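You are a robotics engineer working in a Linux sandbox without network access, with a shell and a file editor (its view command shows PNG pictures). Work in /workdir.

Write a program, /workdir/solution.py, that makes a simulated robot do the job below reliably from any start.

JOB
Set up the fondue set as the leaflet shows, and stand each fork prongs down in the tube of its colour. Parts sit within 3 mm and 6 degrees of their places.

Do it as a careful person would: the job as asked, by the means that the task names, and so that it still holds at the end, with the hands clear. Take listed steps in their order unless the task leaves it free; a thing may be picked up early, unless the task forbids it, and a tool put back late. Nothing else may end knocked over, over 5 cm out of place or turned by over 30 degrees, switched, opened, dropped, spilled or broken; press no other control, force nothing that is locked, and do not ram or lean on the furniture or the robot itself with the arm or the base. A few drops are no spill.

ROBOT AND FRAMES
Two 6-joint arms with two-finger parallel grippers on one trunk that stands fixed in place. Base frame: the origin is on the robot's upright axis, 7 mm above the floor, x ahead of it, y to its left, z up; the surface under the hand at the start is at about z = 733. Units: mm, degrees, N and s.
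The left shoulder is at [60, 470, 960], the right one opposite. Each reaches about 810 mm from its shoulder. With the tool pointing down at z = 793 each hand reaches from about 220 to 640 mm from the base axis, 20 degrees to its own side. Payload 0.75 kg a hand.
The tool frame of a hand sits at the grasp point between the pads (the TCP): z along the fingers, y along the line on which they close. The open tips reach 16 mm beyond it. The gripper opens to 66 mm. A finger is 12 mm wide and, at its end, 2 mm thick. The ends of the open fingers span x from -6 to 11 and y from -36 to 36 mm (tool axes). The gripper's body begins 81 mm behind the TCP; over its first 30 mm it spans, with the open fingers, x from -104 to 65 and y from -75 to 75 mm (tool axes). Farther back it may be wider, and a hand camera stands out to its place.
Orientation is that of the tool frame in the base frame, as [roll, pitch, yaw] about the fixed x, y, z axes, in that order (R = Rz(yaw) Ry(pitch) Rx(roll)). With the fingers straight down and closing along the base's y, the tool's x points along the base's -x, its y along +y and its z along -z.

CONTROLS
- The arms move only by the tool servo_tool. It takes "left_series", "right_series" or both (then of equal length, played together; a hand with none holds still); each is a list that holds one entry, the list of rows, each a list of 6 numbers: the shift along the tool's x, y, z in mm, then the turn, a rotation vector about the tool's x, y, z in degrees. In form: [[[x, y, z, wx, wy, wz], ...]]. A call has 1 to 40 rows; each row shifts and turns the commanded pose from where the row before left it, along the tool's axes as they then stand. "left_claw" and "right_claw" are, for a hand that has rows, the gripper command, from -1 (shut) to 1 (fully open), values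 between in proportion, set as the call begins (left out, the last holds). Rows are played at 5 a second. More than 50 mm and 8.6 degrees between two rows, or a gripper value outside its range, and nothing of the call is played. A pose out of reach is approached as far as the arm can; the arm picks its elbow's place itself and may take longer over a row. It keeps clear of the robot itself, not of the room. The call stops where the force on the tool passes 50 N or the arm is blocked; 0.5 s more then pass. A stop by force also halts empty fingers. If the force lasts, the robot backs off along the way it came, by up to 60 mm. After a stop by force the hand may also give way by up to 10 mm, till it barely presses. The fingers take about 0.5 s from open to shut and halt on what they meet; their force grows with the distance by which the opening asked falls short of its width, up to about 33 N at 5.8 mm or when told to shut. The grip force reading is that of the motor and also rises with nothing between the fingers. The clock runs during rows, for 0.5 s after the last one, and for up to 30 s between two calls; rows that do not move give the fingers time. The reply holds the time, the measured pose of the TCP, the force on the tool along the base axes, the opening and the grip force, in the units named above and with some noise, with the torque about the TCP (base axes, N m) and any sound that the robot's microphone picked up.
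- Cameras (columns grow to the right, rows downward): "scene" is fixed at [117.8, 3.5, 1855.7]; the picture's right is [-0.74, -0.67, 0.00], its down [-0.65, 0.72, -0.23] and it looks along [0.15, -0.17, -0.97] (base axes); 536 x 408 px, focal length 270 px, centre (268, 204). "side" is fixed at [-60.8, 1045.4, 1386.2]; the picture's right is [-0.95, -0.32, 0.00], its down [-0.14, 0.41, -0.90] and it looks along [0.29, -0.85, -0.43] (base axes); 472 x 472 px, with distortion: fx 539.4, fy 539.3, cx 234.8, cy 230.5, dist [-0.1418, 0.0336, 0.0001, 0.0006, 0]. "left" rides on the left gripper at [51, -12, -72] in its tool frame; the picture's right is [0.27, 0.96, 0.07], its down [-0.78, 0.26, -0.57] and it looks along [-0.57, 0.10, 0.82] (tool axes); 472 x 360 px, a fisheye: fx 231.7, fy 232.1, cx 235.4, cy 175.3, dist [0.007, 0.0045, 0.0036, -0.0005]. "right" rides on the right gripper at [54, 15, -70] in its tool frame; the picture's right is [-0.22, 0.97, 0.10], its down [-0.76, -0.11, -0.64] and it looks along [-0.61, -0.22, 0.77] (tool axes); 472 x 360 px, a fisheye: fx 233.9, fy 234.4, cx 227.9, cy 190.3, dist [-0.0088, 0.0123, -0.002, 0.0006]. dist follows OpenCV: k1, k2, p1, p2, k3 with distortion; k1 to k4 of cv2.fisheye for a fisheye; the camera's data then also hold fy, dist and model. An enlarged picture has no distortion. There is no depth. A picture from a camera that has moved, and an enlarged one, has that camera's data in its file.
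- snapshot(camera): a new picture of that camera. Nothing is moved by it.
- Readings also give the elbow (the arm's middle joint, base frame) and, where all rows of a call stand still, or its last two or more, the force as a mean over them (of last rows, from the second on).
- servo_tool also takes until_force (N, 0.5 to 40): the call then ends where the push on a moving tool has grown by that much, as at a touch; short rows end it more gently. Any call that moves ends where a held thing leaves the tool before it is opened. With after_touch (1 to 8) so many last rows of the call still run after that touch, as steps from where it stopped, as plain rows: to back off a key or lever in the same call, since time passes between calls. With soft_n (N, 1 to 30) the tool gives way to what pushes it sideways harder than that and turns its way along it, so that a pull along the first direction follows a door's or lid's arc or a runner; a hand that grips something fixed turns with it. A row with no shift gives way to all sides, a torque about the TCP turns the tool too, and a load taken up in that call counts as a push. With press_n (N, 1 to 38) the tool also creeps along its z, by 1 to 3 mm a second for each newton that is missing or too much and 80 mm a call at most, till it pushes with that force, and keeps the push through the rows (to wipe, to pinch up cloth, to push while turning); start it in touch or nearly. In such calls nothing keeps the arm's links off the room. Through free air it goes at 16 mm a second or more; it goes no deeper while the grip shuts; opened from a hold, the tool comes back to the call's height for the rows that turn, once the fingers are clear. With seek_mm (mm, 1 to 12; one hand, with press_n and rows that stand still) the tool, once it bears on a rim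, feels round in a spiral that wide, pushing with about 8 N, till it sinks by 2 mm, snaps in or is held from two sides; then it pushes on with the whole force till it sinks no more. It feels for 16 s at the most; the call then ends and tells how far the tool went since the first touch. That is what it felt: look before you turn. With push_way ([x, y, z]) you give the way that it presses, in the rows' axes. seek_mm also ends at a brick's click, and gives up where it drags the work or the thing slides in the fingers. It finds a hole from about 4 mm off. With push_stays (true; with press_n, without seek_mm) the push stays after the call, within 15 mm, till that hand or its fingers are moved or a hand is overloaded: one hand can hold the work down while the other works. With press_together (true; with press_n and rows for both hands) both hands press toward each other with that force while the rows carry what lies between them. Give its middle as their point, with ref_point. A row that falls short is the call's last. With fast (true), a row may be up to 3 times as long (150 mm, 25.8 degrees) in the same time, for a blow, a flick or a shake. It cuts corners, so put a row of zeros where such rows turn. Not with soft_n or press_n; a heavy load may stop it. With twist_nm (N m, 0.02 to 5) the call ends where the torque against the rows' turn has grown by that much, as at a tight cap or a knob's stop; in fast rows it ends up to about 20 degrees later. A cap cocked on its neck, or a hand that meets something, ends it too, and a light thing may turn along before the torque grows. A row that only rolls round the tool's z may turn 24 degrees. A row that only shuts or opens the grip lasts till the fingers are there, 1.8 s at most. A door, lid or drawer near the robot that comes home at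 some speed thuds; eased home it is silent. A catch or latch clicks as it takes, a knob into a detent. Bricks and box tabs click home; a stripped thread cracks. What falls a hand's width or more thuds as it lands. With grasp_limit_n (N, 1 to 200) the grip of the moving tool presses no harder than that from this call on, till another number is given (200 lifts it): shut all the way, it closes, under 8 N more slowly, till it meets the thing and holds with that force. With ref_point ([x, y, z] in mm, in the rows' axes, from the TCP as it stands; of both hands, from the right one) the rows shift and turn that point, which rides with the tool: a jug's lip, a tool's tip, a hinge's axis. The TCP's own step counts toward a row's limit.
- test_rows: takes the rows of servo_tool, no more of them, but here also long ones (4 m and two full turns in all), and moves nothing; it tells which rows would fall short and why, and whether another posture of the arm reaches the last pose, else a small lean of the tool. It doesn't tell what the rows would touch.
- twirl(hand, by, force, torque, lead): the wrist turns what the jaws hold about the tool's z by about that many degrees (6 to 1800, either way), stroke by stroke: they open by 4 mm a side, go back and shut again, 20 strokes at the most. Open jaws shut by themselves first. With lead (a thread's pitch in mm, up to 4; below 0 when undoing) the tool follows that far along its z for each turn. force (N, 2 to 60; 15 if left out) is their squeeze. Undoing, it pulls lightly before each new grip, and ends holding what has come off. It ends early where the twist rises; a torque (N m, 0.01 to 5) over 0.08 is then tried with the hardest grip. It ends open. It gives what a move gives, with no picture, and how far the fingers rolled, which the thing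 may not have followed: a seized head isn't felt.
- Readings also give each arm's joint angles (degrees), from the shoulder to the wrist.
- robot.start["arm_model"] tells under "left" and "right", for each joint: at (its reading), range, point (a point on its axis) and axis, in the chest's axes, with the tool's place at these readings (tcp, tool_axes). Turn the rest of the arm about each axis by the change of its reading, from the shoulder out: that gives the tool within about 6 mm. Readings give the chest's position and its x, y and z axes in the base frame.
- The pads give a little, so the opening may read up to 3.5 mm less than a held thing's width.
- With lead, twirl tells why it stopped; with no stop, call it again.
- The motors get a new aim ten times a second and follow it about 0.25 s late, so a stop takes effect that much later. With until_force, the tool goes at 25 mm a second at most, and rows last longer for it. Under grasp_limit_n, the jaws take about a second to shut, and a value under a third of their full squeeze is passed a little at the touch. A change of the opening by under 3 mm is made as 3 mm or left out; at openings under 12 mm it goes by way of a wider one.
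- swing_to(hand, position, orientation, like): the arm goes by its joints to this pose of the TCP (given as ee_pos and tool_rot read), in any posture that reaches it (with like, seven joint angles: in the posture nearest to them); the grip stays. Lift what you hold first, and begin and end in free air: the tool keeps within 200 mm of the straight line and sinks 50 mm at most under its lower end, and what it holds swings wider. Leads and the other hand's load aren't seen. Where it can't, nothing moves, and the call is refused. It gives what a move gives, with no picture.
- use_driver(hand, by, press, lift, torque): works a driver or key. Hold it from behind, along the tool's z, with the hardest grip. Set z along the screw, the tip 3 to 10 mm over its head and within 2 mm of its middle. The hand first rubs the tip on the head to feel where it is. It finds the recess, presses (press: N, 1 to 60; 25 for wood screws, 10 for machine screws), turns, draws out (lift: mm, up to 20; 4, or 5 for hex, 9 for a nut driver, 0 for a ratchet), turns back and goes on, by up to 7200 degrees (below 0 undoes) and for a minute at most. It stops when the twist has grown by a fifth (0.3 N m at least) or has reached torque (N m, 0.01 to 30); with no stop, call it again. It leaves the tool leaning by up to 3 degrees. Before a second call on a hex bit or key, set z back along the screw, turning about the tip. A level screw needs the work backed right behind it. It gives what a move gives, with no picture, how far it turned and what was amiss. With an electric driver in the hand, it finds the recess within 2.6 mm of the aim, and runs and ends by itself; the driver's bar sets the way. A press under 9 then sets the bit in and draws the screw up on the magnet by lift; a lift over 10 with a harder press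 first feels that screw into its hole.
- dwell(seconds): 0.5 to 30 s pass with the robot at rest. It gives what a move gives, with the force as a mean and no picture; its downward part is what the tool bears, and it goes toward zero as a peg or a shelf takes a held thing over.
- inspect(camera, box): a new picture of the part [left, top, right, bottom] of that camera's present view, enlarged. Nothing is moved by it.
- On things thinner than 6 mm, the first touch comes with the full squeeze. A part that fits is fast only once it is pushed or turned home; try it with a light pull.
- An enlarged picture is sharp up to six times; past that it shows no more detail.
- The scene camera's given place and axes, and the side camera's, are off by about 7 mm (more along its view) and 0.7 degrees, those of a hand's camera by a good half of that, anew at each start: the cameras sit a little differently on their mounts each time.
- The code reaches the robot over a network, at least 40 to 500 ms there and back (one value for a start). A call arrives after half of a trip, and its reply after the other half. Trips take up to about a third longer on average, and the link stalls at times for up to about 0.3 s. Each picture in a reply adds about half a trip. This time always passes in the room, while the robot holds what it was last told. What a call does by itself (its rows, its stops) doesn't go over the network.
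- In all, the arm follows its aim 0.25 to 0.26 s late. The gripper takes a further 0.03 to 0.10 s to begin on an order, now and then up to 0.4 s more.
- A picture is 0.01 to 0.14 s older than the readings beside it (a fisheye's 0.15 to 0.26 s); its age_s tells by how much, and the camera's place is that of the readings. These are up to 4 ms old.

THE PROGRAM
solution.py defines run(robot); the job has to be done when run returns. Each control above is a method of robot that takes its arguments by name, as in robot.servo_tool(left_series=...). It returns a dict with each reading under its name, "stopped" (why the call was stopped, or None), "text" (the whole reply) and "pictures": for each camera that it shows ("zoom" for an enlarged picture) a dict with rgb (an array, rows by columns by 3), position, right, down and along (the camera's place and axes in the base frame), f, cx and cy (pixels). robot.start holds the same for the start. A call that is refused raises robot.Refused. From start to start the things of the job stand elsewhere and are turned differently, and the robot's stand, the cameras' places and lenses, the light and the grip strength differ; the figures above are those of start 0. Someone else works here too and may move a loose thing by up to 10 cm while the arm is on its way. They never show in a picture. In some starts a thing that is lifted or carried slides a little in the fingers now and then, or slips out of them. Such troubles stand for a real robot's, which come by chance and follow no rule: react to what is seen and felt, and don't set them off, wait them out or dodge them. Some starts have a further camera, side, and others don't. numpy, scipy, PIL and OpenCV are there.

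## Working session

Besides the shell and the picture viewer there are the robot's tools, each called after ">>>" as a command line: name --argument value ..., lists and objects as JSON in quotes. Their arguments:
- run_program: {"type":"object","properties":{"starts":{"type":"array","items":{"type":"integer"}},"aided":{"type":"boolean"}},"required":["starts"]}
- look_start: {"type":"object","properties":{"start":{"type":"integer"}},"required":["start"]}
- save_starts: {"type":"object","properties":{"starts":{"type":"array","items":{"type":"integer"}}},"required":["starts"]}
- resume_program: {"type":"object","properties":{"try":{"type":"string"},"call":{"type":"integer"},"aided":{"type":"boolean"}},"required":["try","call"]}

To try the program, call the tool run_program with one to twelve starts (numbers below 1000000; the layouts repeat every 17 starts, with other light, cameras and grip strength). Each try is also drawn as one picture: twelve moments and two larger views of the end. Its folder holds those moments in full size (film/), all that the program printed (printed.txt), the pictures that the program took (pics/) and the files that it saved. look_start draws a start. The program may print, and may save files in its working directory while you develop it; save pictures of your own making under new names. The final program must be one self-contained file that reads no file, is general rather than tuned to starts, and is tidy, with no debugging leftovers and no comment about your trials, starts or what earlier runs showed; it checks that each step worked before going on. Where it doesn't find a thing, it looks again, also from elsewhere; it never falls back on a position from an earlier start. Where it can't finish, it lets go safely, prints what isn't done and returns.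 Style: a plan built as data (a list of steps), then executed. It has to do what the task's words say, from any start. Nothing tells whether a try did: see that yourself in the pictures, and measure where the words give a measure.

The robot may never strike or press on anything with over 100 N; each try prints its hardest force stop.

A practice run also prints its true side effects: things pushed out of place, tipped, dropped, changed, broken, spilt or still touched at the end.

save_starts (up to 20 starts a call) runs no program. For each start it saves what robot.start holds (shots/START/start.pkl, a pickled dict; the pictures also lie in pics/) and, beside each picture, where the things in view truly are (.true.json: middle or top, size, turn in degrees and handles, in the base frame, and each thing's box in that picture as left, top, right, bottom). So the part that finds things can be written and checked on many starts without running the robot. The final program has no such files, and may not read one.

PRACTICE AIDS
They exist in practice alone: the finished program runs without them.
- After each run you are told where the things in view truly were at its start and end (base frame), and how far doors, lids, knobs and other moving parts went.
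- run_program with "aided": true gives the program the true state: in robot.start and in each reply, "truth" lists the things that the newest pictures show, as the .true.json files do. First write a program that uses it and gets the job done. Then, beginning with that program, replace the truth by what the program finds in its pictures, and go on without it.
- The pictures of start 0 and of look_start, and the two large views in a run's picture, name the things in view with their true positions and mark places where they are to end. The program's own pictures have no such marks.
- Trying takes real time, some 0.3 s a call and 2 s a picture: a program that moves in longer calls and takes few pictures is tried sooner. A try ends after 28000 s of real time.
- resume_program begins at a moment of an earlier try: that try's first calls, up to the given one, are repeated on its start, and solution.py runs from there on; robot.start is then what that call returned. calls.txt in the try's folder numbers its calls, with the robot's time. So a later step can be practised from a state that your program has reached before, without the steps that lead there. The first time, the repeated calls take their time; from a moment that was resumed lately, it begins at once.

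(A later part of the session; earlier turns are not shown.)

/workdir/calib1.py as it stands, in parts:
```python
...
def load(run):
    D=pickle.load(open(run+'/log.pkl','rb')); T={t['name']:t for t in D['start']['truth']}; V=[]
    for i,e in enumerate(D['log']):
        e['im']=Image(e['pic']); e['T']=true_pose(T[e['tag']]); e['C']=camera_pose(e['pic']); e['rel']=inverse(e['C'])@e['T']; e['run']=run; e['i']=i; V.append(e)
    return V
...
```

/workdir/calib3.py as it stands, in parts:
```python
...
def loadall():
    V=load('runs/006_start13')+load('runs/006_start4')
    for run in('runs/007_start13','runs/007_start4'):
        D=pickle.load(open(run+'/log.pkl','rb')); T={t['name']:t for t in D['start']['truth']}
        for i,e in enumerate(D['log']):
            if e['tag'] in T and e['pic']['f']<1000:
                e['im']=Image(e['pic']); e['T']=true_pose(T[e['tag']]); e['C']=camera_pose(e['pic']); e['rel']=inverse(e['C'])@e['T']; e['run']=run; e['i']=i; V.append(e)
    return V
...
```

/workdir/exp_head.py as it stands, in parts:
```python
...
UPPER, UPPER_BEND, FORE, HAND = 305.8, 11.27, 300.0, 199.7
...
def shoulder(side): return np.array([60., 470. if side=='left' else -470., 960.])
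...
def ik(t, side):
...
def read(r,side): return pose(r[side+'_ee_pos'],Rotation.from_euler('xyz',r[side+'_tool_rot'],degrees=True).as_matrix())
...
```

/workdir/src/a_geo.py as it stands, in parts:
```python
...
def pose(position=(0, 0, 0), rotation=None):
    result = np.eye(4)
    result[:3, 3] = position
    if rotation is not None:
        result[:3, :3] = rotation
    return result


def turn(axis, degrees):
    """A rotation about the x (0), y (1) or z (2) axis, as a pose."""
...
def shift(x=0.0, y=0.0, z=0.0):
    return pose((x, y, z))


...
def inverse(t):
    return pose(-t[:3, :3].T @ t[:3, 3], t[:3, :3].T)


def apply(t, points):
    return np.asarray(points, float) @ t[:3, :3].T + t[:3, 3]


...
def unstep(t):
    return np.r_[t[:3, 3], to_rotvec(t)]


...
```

View /workdir/v/m.png

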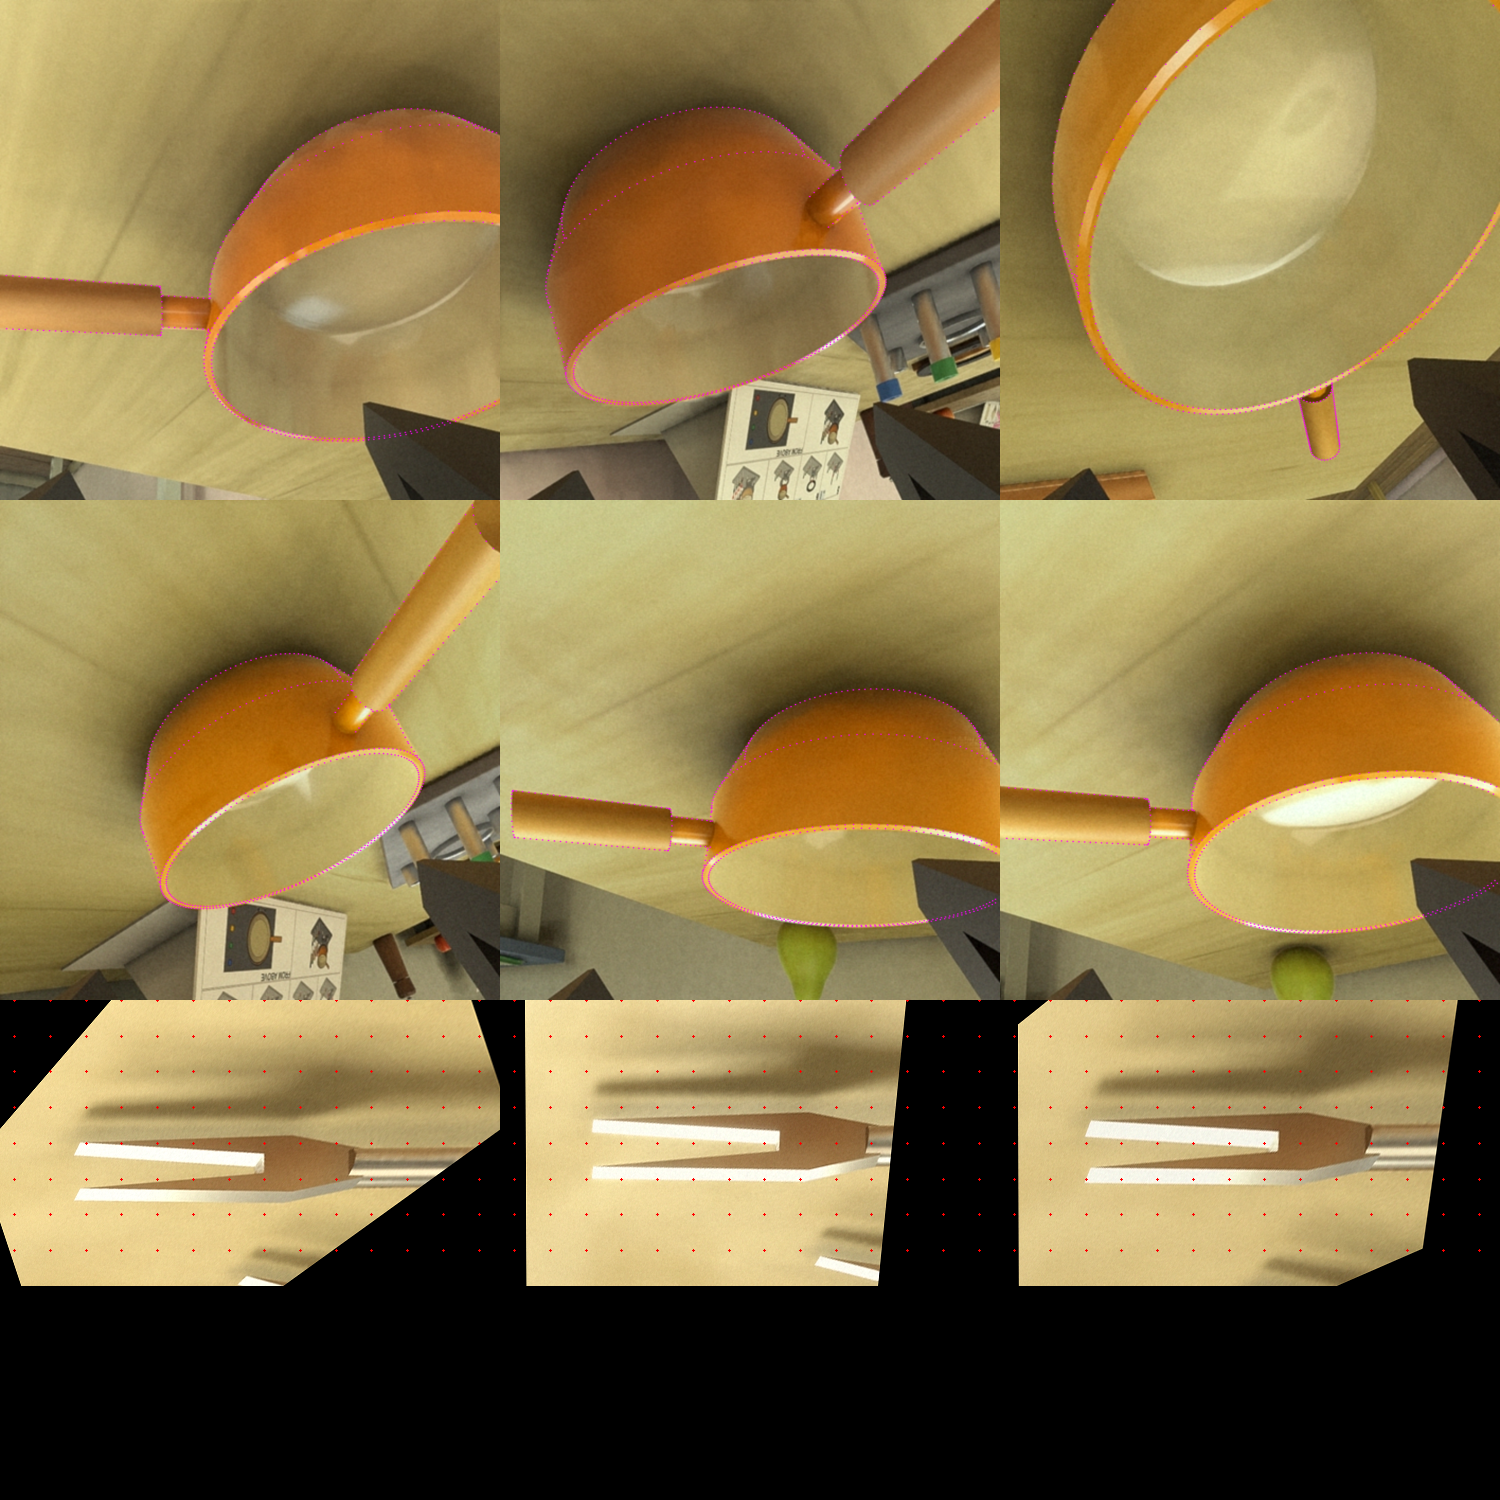

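```bash
cd /workdir; cat > calib5.py <<'EOF'
from calib4 import *
exec(open('exp_head.py').read().split('def run')[0])
np.set_printoptions(precision=1,suppress=True,linewidth=200)
V=loadall()
for e,(r,s) in zip(V,pickle.load(open('v/Q.pkl','rb'))[1]): e['rel']=r; e['score']=s
def frames(q,side):
    a=pose(shoulder(side))@turn(2,q[0]); b=a@turn(1,q[1]+UPPER_BEND); c=b@shift(z=UPPER)@turn(1,q[2]-UPPER_BEND); d=c@shift(z=FORE)@turn(2,q[3]); e=d@turn(1,q[4]); f=e@turn(2,q[5])
    return [a,b,c,d,e,f],[2,1,1,2,1,2]
def grav(q,side):
    F,ax=frames(q,side); m=[(1,apply(F[1],[0,0,200]),.8),(2,apply(F[2],[0,0,150]),.6),(5,apply(F[5],[-10,0,75]),.8)]
    return np.array([sum(np.cross(p-F[j][:3,3],[0,0,-9.81*k])@F[j][:3,ax[j]]/1000 for l,p,k in m if l>=j) for j in range(6)])
for st in('13','4'):
  for side in('right','left'):
    E=[e for e in V if e['run'].endswith('start'+st) and e['camera']==side and e['tag']=='slate slab' and e['score']>.5]
    print(st,side,len(E))
    for e in E:
        tool=read(e['read'],side); q=ik(tool,side); true=e['T']@inverse(e['rel'])@inverse(e['C'])@tool; q2=ik(true,side)
        if q is None or q2 is None: continue
        print(q,' dq',q2-q,' tool',unstep(inverse(tool)@true),' g',grav(q,side)[1:], 'cmd-q',ik(e['read']['cmd'],side)-q)
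EOF
python3 calib5.py
```

```text
13 right 23
[41.  35.3 58.2 -9.7 76.9 58.7]  dq [-1.2  0.8 -2.4  3.9  4.3 -1.6]  tool [ 4.4 -5.  -3.1  0.6  4.7  0.6]  g [7.6 3.4 0.2 0.1 0. ] cmd-q [ 0.2 -0.3 -0.7 -0.2 -0.3  0.3]
[ 53.3  18.8 106.2 -49.3  40.9  74.5]  dq [-1.6 -0.2  0.   4.3  2.2 -2.3]  tool [  6.4 -15.7   3.5   2.1   3.5   2.3]  g [ 5.8  2.9  0.3  0.  -0. ] cmd-q [ 0.2 -2.4  0.3 -0.6 -0.4  0.3]
[ 13.4  11.5 111.9  45.2  37.  -68.9]  dq [-2.2  0.4 -0.9  2.4  4.4 -1.2]  tool [ 2.  -2.3 -5.9 -3.1 -0.5  2.2]  g [ 5.2  3.  -0.2  0.1  0. ] cmd-q [-0.3 -2.2 -0.   0.6  0.  -0.6]
[ 12.8  19.1 111.   64.   34.5 -91.6]  dq [-2.1  0.6 -0.9  1.6  4.1 -0.4]  tool [-0.9 -4.5 -5.6 -2.4 -1.5  2.1]  g [ 5.7  2.8 -0.3 -0.1  0. ] cmd-q [-0.3 -0.1 -0.8  0.3  0.2 -0.5]
[ 64.7  47.   54.3 -41.7  85.2 109. ]  dq [-1.3  1.3 -2.8  3.7  3.2 -2. ]  tool [ 0.5 -6.5  5.9  3.9  2.7  0.2]  g [ 8.   3.1  0.4 -0.1  0. ] cmd-q [ 0.2 -0.2 -0.7 -0.7  0.2  0.4]
[ 58.8  40.4  74.5 -44.5  67.5  83.2]  dq [-1.2  0.2 -0.6  4.   2.6 -1.7]  tool [  5.4 -11.4   5.4   2.5   4.1   1. ]  g [ 7.5  3.   0.4 -0.1 -0. ] cmd-q [-0.2 -2.9  0.1 -0.2 -0.3 -0.5]
[  2.6  19.7 114.1  68.7  46.  -96.1]  dq [-2.1  0.8 -1.2  1.4  4.  -0.3]  tool [-4.5 -4.4 -7.5 -2.2 -2.3  1.7]  g [ 5.5  2.6 -0.3 -0.2  0. ] cmd-q [-0.3 -2.2  0.   0.5  0.1 -0.4]
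[35.3 48.3 35.4 -2.8 90.7 33.3]  dq [-1.4  1.9 -4.7  3.9  6.1 -1.4]  tool [ 6.4 -5.  -5.5 -1.4  4.8 -0.3]  g [8.3 3.3 0.1 0.1 0. ] cmd-q [ 0.3 -0.3 -0.9 -0.2  0.2  0.3]
[ 55.6  31.4  88.  -43.8  54.6  99.2]  dq [-1.3  0.2 -0.9  4.2  2.5 -2. ]  tool [  0.4 -11.5   4.2   3.2   2.8   1.7]  g [ 6.9  3.   0.3 -0.   0. ] cmd-q [ 0.2 -2.7  0.1 -0.4 -0.2  0.1]
[38.6 31.8 63.6 -7.  72.9 36.7]  dq [-1.4  0.3 -1.4  4.   4.  -1.8]  tool [ 6.7 -5.5 -3.2 -1.1  4.6  0.7]  g [7.3 3.4 0.1 0.2 0. ] cmd-q [-0.2 -0.4 -0.6  0.3 -0.2 -0.4]
[ 18.7  14.7 118.7  66.9  23.1 -77. ]  dq [-2.1  0.2 -0.5  1.5  4.2 -0.2]  tool [-0.7 -2.5 -4.4 -2.8 -0.3  2.6]  g [ 5.3  2.7 -0.2  0.   0. ] cmd-q [-0.  -2.3  0.1 -0.1 -0.5  0.1]
[ 60.4  17.9 107.  -55.7  48.7  80.5]  dq [-1.6 -0.3  0.1  4.   2.1 -1.8]  tool [  7.4 -16.1   4.5   2.4   3.6   2. ]  g [ 5.7  2.9  0.3 -0.1 -0. ] cmd-q [ 0.1 -0.2 -0.7 -0.4  0.2  0.3]
[ 43.6  47.4  29.8 -11.6  98.5  50.2]  dq [-1.3  2.3 -5.4  3.7  5.9 -1.6]  tool [ 5.2 -5.9 -2.8 -0.   4.8 -0.6]  g [ 8.2  3.2  0.2  0.1 -0. ] cmd-q [-0.2 -0.5 -0.6  0.1 -0.  -0.2]
[ 48.   15.8 108.1 -42.6  35.   46.3]  dq [-1.8 -0.4  0.2  4.6  2.4 -2.8]  tool [ 12.3 -14.1   2.4   0.7   4.    2.5]  g [ 5.6  3.   0.2  0.2 -0. ] cmd-q [ 0.2 -2.5  0.3 -0.6 -0.2  0.3]
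[38.5 29.4 71.9 -9.5 63.7 12.1]  dq [-1.7 -0.  -0.7  3.9  3.9 -2.1]  tool [ 9.9 -5.7 -2.3 -2.4  3.9  1.2]  g [ 7.2  3.4  0.1  0.2 -0. ] cmd-q [-0.2 -0.4 -0.6  0.1 -0.1 -0.2]
[ 67.3  46.7  67.  -51.8  79.9  93.3]  dq [-1.2  0.4 -1.   3.8  2.6 -1.4]  tool [  5.5 -10.4   6.9   3.2   3.9   0.4]  g [ 7.8  2.9  0.5 -0.2 -0. ] cmd-q [ 0.2 -0.5 -0.3 -0.7 -0.1  0.5]
[ 31.1  44.1  68.2  13.5  39.4 -12.5]  dq [-1.7 -0.1 -0.2  4.   3.8 -2.2]  tool [ 8.  -5.5 -4.4 -2.6  2.5  2.1]  g [ 8.1  3.3 -0.1  0.3  0. ] cmd-q [ 0.2 -0.3 -0.   0.2 -0.3 -0.1]
[ 47.   56.1  43.5 -28.9  69.8  79.5]  dq [-1.1  1.  -2.4  4.2  3.6 -1.9]  tool [ 2.8 -7.8  3.1  2.   4.1  1. ]  g [8.7 3.3 0.3 0.1 0. ] cmd-q [ 0.2 -0.6  0.5 -0.3 -0.5  0.6]
[ 41.5  46.9  62.9 -20.5  45.9  29.2]  dq [-1.4 -0.1 -0.2  4.3  3.2 -2.1]  tool [ 9.9 -9.9  0.8 -0.8  4.1  2.1]  g [ 8.3  3.4  0.2  0.3 -0. ] cmd-q [-0.2 -0.4 -0.1  0.1 -0.1 -0.2]
[ 50.   53.5  54.1 -40.8  61.8  72.8]  dq [-1.1  0.4 -1.2  4.2  3.  -1.7]  tool [  5.8 -10.7   5.1   1.9   4.2   1.5]  g [ 8.5  3.3  0.4  0.1 -0. ] cmd-q [ 0.2 -0.6  0.6 -0.6 -0.7  0.5]
[ 21.   18.2 107.4  18.1  22.   -3.1]  dq [-1.5  0.1 -0.7  4.1  4.2 -2.2]  tool [ 5.1 -4.1 -2.4 -1.4  3.1  2.7]  g [ 5.9  3.  -0.   0.4  0. ] cmd-q [-0.  -0.1  0.1 -0.2 -0.5  0.2]
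[ 51.3  29.2 102.5 -70.2  57.1 101.9]  dq [-1.4  0.1 -0.4  3.7  1.8 -1.4]  tool [  5.1 -15.3   7.6   3.4   3.    1.6]  g [ 6.3  2.6  0.4 -0.3 -0. ] cmd-q [ 0.2 -0.1  0.2 -0.6 -0.   0.5]
[ 47.4  40.7  69.5 -42.1  79.3  94.1]  dq [-1.3  0.8 -1.9  4.1  2.9 -1.9]  tool [ 3.1 -7.3  4.7  3.   4.   0.5]  g [ 7.5  3.   0.4 -0.1 -0. ] cmd-q [-0.1 -0.3  0.  -0.3 -0.2  0.2]
13 left 6
[-63.1  42.5  67.5  43.3  46.2 -47.8]  dq [ 0.1 -0.7  1.2  0.7 -1.5 -0.2]  tool [-1.4 -0.3 -1.6  0.7 -0.9  0.5]  g [ 8.   3.4 -0.3  0.2  0. ] cmd-q [-0.1 -0.4 -0.7  0.4 -0.2 -0. ]
[-41.3  40.1  63.  -13.9  50.2   8.8]  dq [ 0.3 -0.7  1.4 -0.8 -2.1  1.5]  tool [-1.7  2.1 -0.9  0.1 -1.4  0.6]  g [ 8.   3.5  0.1  0.3 -0. ] cmd-q [ 0.1 -3.  -0.3 -0.2 -0.4  0.2]
[-30.   45.4  64.6 -47.2  46.4  69.9]  dq [ 0.1 -0.6  1.1 -1.1 -1.4  1.8]  tool [-1.2  2.3 -2.1 -0.9 -0.9  0.6]  g [ 8.2  3.4  0.3  0.1 -0. ] cmd-q [ 0.1 -0.4 -0.2 -0.2 -0.   0. ]
[-60.8  53.6  38.1  24.1  65.8 -64.9]  dq [-0.  -1.4  2.6  0.5 -2.1 -0.2]  tool [-0.8  0.  -1.6  0.8 -0.6  0.4]  g [ 8.7  3.5 -0.3  0.2 -0. ] cmd-q [-0.2 -0.7 -0.5  0.4 -0.1 -0.5]
[-41.9  41.   54.   -9.2  60.5  14.2]  dq [ 0.3 -0.9  1.8 -0.6 -2.3  1.3]  tool [-1.5  1.8 -0.9 -0.  -1.5  0.7]  g [ 8.1  3.5  0.1  0.3 -0. ] cmd-q [ 0.3 -3.   0.1 -0.6 -0.3  0.4]
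[-23.2  35.4  85.7 -61.8  43.5 107.5]  dq [ 0.1 -0.4  0.6 -1.1 -1.   1.7]  tool [-0.5  2.1 -1.5 -1.  -0.3  0.7]  g [ 7.3  3.1  0.3 -0.1  0. ] cmd-q [ 0.1 -2.7  0.2 -0.5 -0.3  0.2]
4 right 23
[ 39.2  14.5  91.9 -11.   64.6  63.3]  dq [-0.5 -2.   2.1  3.1 -2.7 -4.2]  tool [ 5.1  1.7 -4.9 -3.4  1.2 -2.3]  g [5.7 3.2 0.2 0.1 0. ] cmd-q [ 0.1 -0.3 -0.8 -0.1 -0.2  0. ]
[ 56.3   3.6 127.1 -55.1  41.3  87.4]  dq [ 0.3 -1.8  1.5  3.7 -1.5 -4.1]  tool [10.4  1.6 -6.6 -2.1  2.  -1.4]  g [ 4.2  2.7  0.3 -0.1 -0. ] cmd-q [ 0.2 -1.8  0.5 -0.8 -0.5  0.6]
[ 41.5  25.4  76.3 -13.5  76.7  65.1]  dq [-0.7 -2.2  2.7  3.4 -3.2 -4.3]  tool [ 5.3  1.1 -3.5 -3.7  1.7 -2.9]  g [ 6.7  3.2  0.2  0.  -0. ] cmd-q [-0.2 -0.4 -0.8  0.3  0.1 -0.2]
[ 23.5  27.5  60.9   3.5  89.8 -52.1]  dq [-1.2 -1.4  1.5  3.5 -2.6 -4.8]  tool [-3.5 -1.5 -5.4  0.1 -4.3 -3.5]  g [ 6.9  3.3 -0.1  0.1  0. ] cmd-q [-0.1 -0.2 -1.   0.1  0.2 -0.4]
[  2.   -4.7 131.9  51.3  39.1 -82. ]  dq [-2.  -2.   1.6  2.8 -1.8 -5. ]  tool [  0.5 -10.  -10.7   3.1  -2.3  -1.4]  g [ 3.5  2.8 -0.3  0.   0. ] cmd-q [-0.1 -1.6  0.1 -0.1 -0.3  0.5]
[ 47.9  35.9  65.4 -21.6  84.3 101.4]  dq [-0.3 -2.1  2.9  3.4 -3.1 -3.8]  tool [ 7.8 -2.8 -2.4 -1.7  3.8 -3.3]  g [ 7.3  3.1  0.3 -0.1 -0. ] cmd-q [ 0.1 -0.4 -0.9 -0.1  0.3  0.2]
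[ 10.   27.6  72.8  20.2  79.6 -84.1]  dq [-1.3 -1.7  2.1  3.3 -3.  -5.2]  tool [-1.7 -4.  -7.9  3.  -3.4 -3.1]  g [ 6.8  3.2 -0.3  0.   0. ] cmd-q [-0.2 -2.5  0.3  0.6 -0.3 -0.3]
[ 67.4  29.5  85.5 -42.   78.6 123.4]  dq [ 0.1 -1.2  1.4  3.7 -2.  -3.8]  tool [10.9 -6.  -3.2  0.2  4.1 -3.2]  g [ 6.6  2.8  0.4 -0.2  0. ] cmd-q [ 0.2 -0.3  0.1 -0.4  0.2  0.3]
[ 60.9  24.6 101.1 -47.   63.1  96.3]  dq [ 0.  -1.5  1.6  3.5 -2.1 -4. ]  tool [11.6 -1.4 -3.6 -1.7  3.3 -2.4]  g [ 6.   2.7  0.4 -0.2 -0. ] cmd-q [-0.1 -2.2  0.3 -0.5 -0.2 -0.3]
[ -6.4  34.7  83.5  45.1  78.1 -97.5]  dq [-1.7 -1.3  2.   3.3 -2.8 -5.8]  tool [  0.3  -7.3 -10.8   4.   -3.   -3.3]  g [ 6.9  2.8 -0.4 -0.2  0. ] cmd-q [-0.1 -0.5 -0.7  0.4  0.1 -0.3]
[ 23.4  35.8  54.    4.4  90.8 -81.3]  dq [-1.  -1.5  1.8  3.4 -2.8 -4.7]  tool [-3.1 -3.2 -5.3  2.2 -3.7 -3.5]  g [ 7.5  3.2 -0.1  0.   0. ] cmd-q [ 0.2 -1.9 -0.8 -0.1  0.2  0.3]
[ -10.7   34.6   94.3   55.2   72.5 -140.5]  dq [-1.8 -1.2  1.8  3.1 -2.5 -5.7]  tool [  5.1  -7.3 -12.4   4.9   0.5  -3.2]  g [ 6.6  2.4 -0.4 -0.3 -0. ] cmd-q [-0.2 -2.2  0.2  0.5  0.  -0.5]
[ 17.4  35.4  66.1  14.7  79.8 -81.6]  dq [-1.2 -1.8  2.4  3.3 -3.3 -5.1]  tool [-2.1 -3.5 -6.4  2.7 -3.5 -3.1]  g [ 7.4  3.2 -0.2 -0.   0. ] cmd-q [ 0.2 -1.9 -1.   0.   0.2  0.1]
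[ -11.7    7.3  132.3   68.9   51.  -108. ]  dq [-2.5 -1.5  1.6  2.5 -1.8 -5.3]  tool [  3.  -12.1 -12.6   4.1  -1.6  -2. ]  g [ 4.1  2.2 -0.3 -0.3  0. ] cmd-q [-0.2 -1.7  0.4  0.7 -0.2 -0.5]
[ 27.3  30.3  66.4   1.2  82.6 -18.4]  dq [-1.1 -1.7  2.1  3.4 -2.9 -4.8]  tool [-2.4  0.9 -4.7 -2.2 -3.6 -3.1]  g [ 7.1  3.3 -0.   0.1  0. ] cmd-q [ 0.1 -0.4 -0.7 -0.  -0.1  0.1]
[ 34.4  49.5  33.3  -8.7 104.2 -40.2]  dq [-1.2 -2.2  3.3  3.8 -3.5 -4.6]  tool [-2.6 -0.6 -2.5 -1.3 -4.2 -4.4]  g [ 8.2  3.2  0.  -0.  -0. ] cmd-q [ 0.2 -0.6 -0.5 -0.2 -0.  -0.4]
[ 26.8  27.   99.9  21.4  25.4 -22.4]  dq [-1.1 -1.7  2.5  4.1 -3.4 -5.7]  tool [-3.  -7.9 -8.3  0.5 -3.1 -0.9]  g [ 6.5  2.9 -0.1  0.3  0. ] cmd-q [ 0.1 -0.3  0.1  0.2 -0.1 -0.1]
[  13.5   40.7   76.3   42.9   63.2 -100.6]  dq [-1.4 -1.3  2.2  3.9 -3.  -6. ]  tool [ 1.  -8.7 -9.4  3.9 -2.4 -2.5]  g [ 7.5  3.  -0.4 -0.1 -0. ] cmd-q [-0.1 -0.2 -0.1  0.3 -0.   0.2]
[ 45.7  34.3  84.7 -34.6  54.2  93.4]  dq [-0.3 -1.9  2.8  2.8 -3.  -3.4]  tool [ 7.5 -2.7 -3.3 -2.   2.6 -1.8]  g [7.1 3.  0.3 0.  0. ] cmd-q [ 0.2 -0.3  0.2 -0.4 -0.3  0.4]
[ 39.1  29.   96.  -28.8  32.3  40.7]  dq [-0.6 -1.8  2.5  2.3 -3.1 -3.3]  tool [ 2.1  0.1 -5.7 -2.4 -1.  -1. ]  g [ 6.7  3.   0.1  0.2 -0. ] cmd-q [-0.  -0.3  0.2 -0.5 -0.3  0.4]
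[ 47.6  39.4  78.3 -40.2  92.5 124.2]  dq [-0.2 -1.8  2.4  4.  -2.7 -3.7]  tool [ 9.8 -8.6  0.7  0.4  4.6 -4. ]  g [ 7.1  2.6  0.4 -0.3 -0. ] cmd-q [ 0.2 -0.4  0.3 -0.2 -0.1  0.3]
[ -3.1   9.9 125.3  64.2  41.7 -92.6]  dq [-2.  -1.6  1.9  3.2 -2.2 -5.7]  tool [  2.1 -12.3 -11.4   3.6  -2.1  -1.6]  g [ 4.6  2.5 -0.3 -0.1  0. ] cmd-q [-0.1 -0.2  0.1  0.3 -0.2  0.1]
[  -1.2   27.7   96.    43.    69.1 -115.1]  dq [-1.6 -1.3  1.8  3.3 -2.7 -5.5]  tool [ 2.1 -7.2 -9.5  4.5 -1.5 -2.7]  g [ 6.3  2.6 -0.4 -0.2  0. ] cmd-q [ 0.2 -0.2  0.   0.4  0.  -0.3]
4 left 6
[-64.2  36.3  75.7  31.7  32.1 -34.1]  dq [-0.4  0.1 -0.1  2.1 -0.4  3.3]  tool [-3.3 -2.1 -0.4 -0.4 -1.   5.4]  g [ 7.7  3.4 -0.2  0.3  0. ] cmd-q [-0.2 -0.5 -0.5  0.4 -0.3 -0.4]
[-67.5  35.5  86.2  55.9  26.7 -63.6]  dq [-0.5 -0.   0.1  2.8 -0.4  2.5]  tool [-3.5 -4.7 -1.6  0.2 -1.3  5.4]  g [ 7.4  3.2 -0.2  0.1  0. ] cmd-q [-0.1 -2.7  0.1  0.3 -0.4 -0.1]
[-56.6  31.5  80.2   2.   31.7 -13.2]  dq [-0.3  0.3 -0.2  1.9 -0.1  3.6]  tool [-0.1 -0.3  1.9 -0.7 -0.2  5.5]  g [ 7.3  3.4 -0.   0.4 -0. ] cmd-q [ 0.2 -2.6 -0.6 -0.3  0.   0.3]
[-34.4  52.   44.7 -40.8  64.4  51.4]  dq [-0.9  1.7 -2.7  3.4  1.   1.5]  tool [ 3.6  1.3  8.4 -1.   2.5  4.2]  g [ 8.6  3.5  0.4  0.2 -0. ] cmd-q [ 0.2 -0.6 -0.6 -0.6  0.1  0.2]
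[-42.9  48.5  51.3 -27.7  54.9  24.7]  dq [-0.6  1.2 -1.5  2.9  0.6  2.5]  tool [ 2.5  2.   6.5 -1.6  1.3  4.8]  g [ 8.5  3.5  0.2  0.3 -0. ] cmd-q [-0.2 -2.9 -0.1  0.1 -0.3 -0.2]
[-59.3  35.4  73.4  11.4  36.2 -15.8]  dq [-0.4  0.2 -0.1  2.  -0.4  3.4]  tool [-1.2 -0.3  1.2 -0.9 -0.6  5.4]  g [ 7.7  3.5 -0.1  0.4  0. ] cmd-q [-0.2 -2.8  0.2  0.1 -0.6 -0.3]
```

```bash
cd /workdir && ls && wc -l src/*.py *.py && cat src/a_geo.py src/b_shape.py
```

```text
calib1.py
calib2.py
calib3.py
calib4.py
calib5.py
exp1.py
exp_head.py
grip0.py
leaf.py
montage.py
ortho0.py
pics
runs
shapes_dev.py
shots
solution.py
src
start0
tab.py
truth.py
v
   94 src/a_geo.py
  133 src/b_shape.py
   91 src/d_view.py
   56 calib1.py
   34 calib2.py
   42 calib3.py
   35 calib4.py
   19 calib5.py
   70 exp1.py
   44 exp_head.py
   13 grip0.py
   13 leaf.py
   17 montage.py
   18 ortho0.py
   27 shapes_dev.py
  178 solution.py
   16 tab.py
   14 truth.py
  914 total
import itertools
import math

import cv2
import numpy as np
from scipy.spatial.transform import Rotation

# ---------------------------------------------------------------------------
# Poses: 4 x 4 matrices, millimetres and degrees
# ---------------------------------------------------------------------------

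UP = np.array([0.0, 0.0, 1.0])


def pose(position=(0, 0, 0), rotation=None):
    result = np.eye(4)
    result[:3, 3] = position
    if rotation is not None:
        result[:3, :3] = rotation
    return result


def turn(axis, degrees):
    """A rotation about the x (0), y (1) or z (2) axis, as a pose."""
    c, s = math.cos(math.radians(degrees)), math.sin(math.radians(degrees))
    i, j = (axis + 1) % 3, (axis + 2) % 3
    result = np.eye(4)
    result[i, i], result[i, j], result[j, i], result[j, j] = c, -s, s, c
    return result


def shift(x=0.0, y=0.0, z=0.0):
    return pose((x, y, z))


def flat(x, y, z, yaw):
    return shift(x, y, z) @ turn(2, yaw)


def inverse(t):
    return pose(-t[:3, :3].T @ t[:3, 3], t[:3, :3].T)


def apply(t, points):
    return np.asarray(points, float) @ t[:3, :3].T + t[:3, 3]


def from_rotvec(degrees):
    return cv2.Rodrigues(np.radians(np.asarray(degrees, float)))[0]


def to_rotvec(rotation):
    return np.degrees(Rotation.from_matrix(rotation[:3, :3]).as_rotvec())


def step(vector):
    """The pose given by a shift and a rotation vector."""
    return pose(vector[:3], from_rotvec(vector[3:]))


def unstep(t):
    return np.r_[t[:3, 3], to_rotvec(t)]


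def yaw_of(t):
    return math.degrees(math.atan2(t[1, 0], t[0, 0]))


def tilt_of(t):
    return math.degrees(math.acos(np.clip(t[2, 2], -1, 1)))


def wrap(degrees, period=360.0):
    return (degrees + period / 2) % period - period / 2


def unit(vectors):
    vectors = np.asarray(vectors, float)
    return vectors / np.maximum(np.linalg.norm(vectors, axis=-1, keepdims=True), 1e-9)


def norm(vector):
    return float(np.linalg.norm(vector))


def blend(a, b, share):
    """The pose that lies this share of the straight way from a to b."""
    rotation = a[:3, :3] @ from_rotvec(share * to_rotvec(a[:3, :3].T @ b[:3, :3]))
    return pose(a[:3, 3] + share * (b[:3, 3] - a[:3, 3]), rotation)


def gap(a, b):
    """Distance and angle between two poses."""
    return norm(a[:3, 3] - b[:3, 3]), norm(to_rotvec(a[:3, :3].T @ b[:3, :3]))


# ---------------------------------------------------------------------------
# Shapes: solids, and the edges by which a camera sees them
# ---------------------------------------------------------------------------

def spread(length, spacing, least=2):
    count = int(np.clip(length / spacing, least, 160))
    return (np.arange(count) + 0.5) / count


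class Round:
    """A cylinder or cone along the z of its frame, with an optional bore."""

    def __init__(self, at, z0, z1, r0, r1=None, bore=0.0, edges="top bottom flank bore"):
        self.at, self.back = at, inverse(at)
        self.z0, self.z1, self.r0, self.r1 = z0, z1, r0, r0 if r1 is None else r1
        self.bore, self.edges = bore, edges.split()
        self.middle = apply(at, [0, 0, (z0 + z1) / 2])
        self.radius = math.hypot((z1 - z0) / 2, max(self.r0, self.r1))

    def outline(self, eye, spacing):
        eye = apply(self.back, eye)
        circles = {"top": (self.z1, self.r1), "bottom": (self.z0, self.r0), "bore": (self.z1, self.bore)}
        found = []
        for name, (z, r) in circles.items():
            if name in self.edges and r > 0:
                a = 2 * np.pi * spread(2 * np.pi * r, spacing, 8)
                found.append((np.c_[r * np.cos(a), r * np.sin(a), np.full_like(a, z)],
                              np.c_[-np.sin(a), np.cos(a), 0 * a]))
        away = math.hypot(eye[0], eye[1])
        level = self.r0 + (self.r1 - self.r0) * (eye[2] - self.z0) / (self.z1 - self.z0)
        if "flank" in self.edges and abs(level) < 0.95 * away:
            for sign in (-1, 1):
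                a = math.atan2(eye[1], eye[0]) + sign * math.acos(level / away)
                low = np.array([self.r0 * math.cos(a), self.r0 * math.sin(a), self.z0])
                high = np.array([self.r1 * math.cos(a), self.r1 * math.sin(a), self.z1])
                share = spread(self.z1 - self.z0, spacing)[:, None]
                found.append((low + share * (high - low), np.tile(unit(high - low), (len(share), 1))))
        return [(apply(self.at, p), t @ self.at[:3, :3].T) for p, t in found]

    def hides(self, points, eye, margin):
        start = apply(self.back, points)
        ray = apply(self.back, eye) - start
        rise = np.where(np.abs(ray[:, 2]) < 1e-6, 1e-6, ray[:, 2])
        low, high = (self.z0 - margin - start[:, 2]) / rise, (self.z1 + margin - start[:, 2]) / rise
        enter, leave = np.maximum(np.minimum(low, high), 0), np.minimum(np.maximum(low, high), 1)
        nearest = -(start[:, :2] * ray[:, :2]).sum(1) / np.maximum((ray[:, :2] ** 2).sum(1), 1e-9)
        probes = start + np.stack([enter, leave, np.clip(nearest, enter, leave)])[..., None] * ray
        r = np.hypot(probes[..., 0], probes[..., 1])
        wall = self.r0 + (self.r1 - self.r0) * (probes[..., 2] - self.z0) / (self.z1 - self.z0)
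        hit = (enter < leave) & (r < wall + margin).any(0)
        return hit & (r[:2].max(0) > self.bore - margin) if self.bore else hit

    def distance(self, points):
        p = apply(self.back, points)
        r = np.hypot(p[..., 0], p[..., 1])
        share = np.clip((p[..., 2] - self.z0) / (self.z1 - self.z0), 0, 1)
        across = r - (self.r0 + (self.r1 - self.r0) * share)
        if self.bore:
            across = np.maximum(across, self.bore - r)
        along = np.maximum(self.z0 - p[..., 2], p[..., 2] - self.z1)
        return np.hypot(np.maximum(across, 0), np.maximum(along, 0)) + np.minimum(np.maximum(across, along), 0)


class Block:
    """A box between two corners; with a fillet, only its silhouette counts as an edge."""

    def __init__(self, low, high, at=np.eye(4), fillet=0.0, edges=True):
        self.at = at @ pose(np.add(low, high) / 2)
        self.back, self.half = inverse(self.at), np.subtract(high, low) / 2
        self.fillet, self.edges = fillet, edges
        self.middle, self.radius = self.at[:3, 3], norm(self.half)

    def outline(self, eye, spacing):
        eye, core, found = apply(self.back, eye), self.half - self.fillet, []
        for k, si, sj in itertools.product(range(3) if self.edges else (), (-1, 1), (-1, 1)):
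            i, j = (k + 1) % 3, (k + 2) % 3
            faces = int(si * eye[i] > self.half[i]) + int(sj * eye[j] > self.half[j])
            if faces == 0 or (faces == 2 and self.fillet):
                continue
            corner, tangent = np.zeros(3), np.eye(3)[k]
            corner[i], corner[j] = si * core[i], sj * core[j]
            outward = unit(np.cross(tangent, eye - corner))
            corner += self.fillet * outward * np.sign(si * outward[i] + sj * outward[j])
            along = (2 * spread(2 * core[k], spacing) - 1)[:, None] * core[k]
            found.append((apply(self.at, corner + along * tangent), np.tile(self.at[:3, k], (len(along), 1))))
        return found

    def hides(self, points, eye, margin):
        start = apply(self.back, points)
        ray = apply(self.back, eye) - start
        ray = np.where(np.abs(ray) < 1e-6, 1e-6, ray)
        half = self.half + (margin if margin > 0 else margin - 0.35 * self.fillet)
        low, high = (-half - start) / ray, (half - start) / ray
        enter, leave = np.minimum(low, high).max(1), np.maximum(low, high).min(1)
        return (np.maximum(enter, 0) < np.minimum(leave, 1)) & bool(half.min() > 0)

    def distance(self, points):
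        d = np.abs(apply(self.back, points)) - self.half
        return np.linalg.norm(np.maximum(d, 0), axis=-1) + np.minimum(d.max(-1), 0)


class Shape:
    def __init__(self, *solids):
        self.solids = solids
        self.middle = np.average([s.middle for s in solids], 0, [s.radius ** 2 for s in solids])
        self.radius = max(norm(s.middle - self.middle) + s.radius for s in solids)

    def outline(self, eye, spacing):
        """Points on the edges, their tangents, and the number of the edge of each point."""
        found = [edge for solid in self.solids for edge in solid.outline(eye, spacing)]
        numbers = np.concatenate([np.full(len(p), k) for k, (p, _) in enumerate(found)])
        return np.vstack([p for p, _ in found]), np.vstack([t for _, t in found]), numbers

    def hides(self, points, eye, margin=-0.25):
        """Which points the shape, grown by the margin, hides from the eye."""
        hidden = np.zeros(len(points), bool)
        rays = unit(points - eye)
        for solid in self.solids:
            to_solid = solid.middle - eye
            near = to_solid @ to_solid - (rays @ to_solid) ** 2 < (solid.radius + 2 * abs(margin)) ** 2
            near &= ~hidden
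            if near.any():
                hidden[near] = solid.hides(points[near], eye, margin)
        return hidden

    def distance(self, points):
        return np.min([solid.distance(points) for solid in self.solids], 0)


def polar(radius, degrees, z=0.0):
    return shift(radius * math.cos(math.radians(degrees)), radius * math.sin(math.radians(degrees)), z)
```

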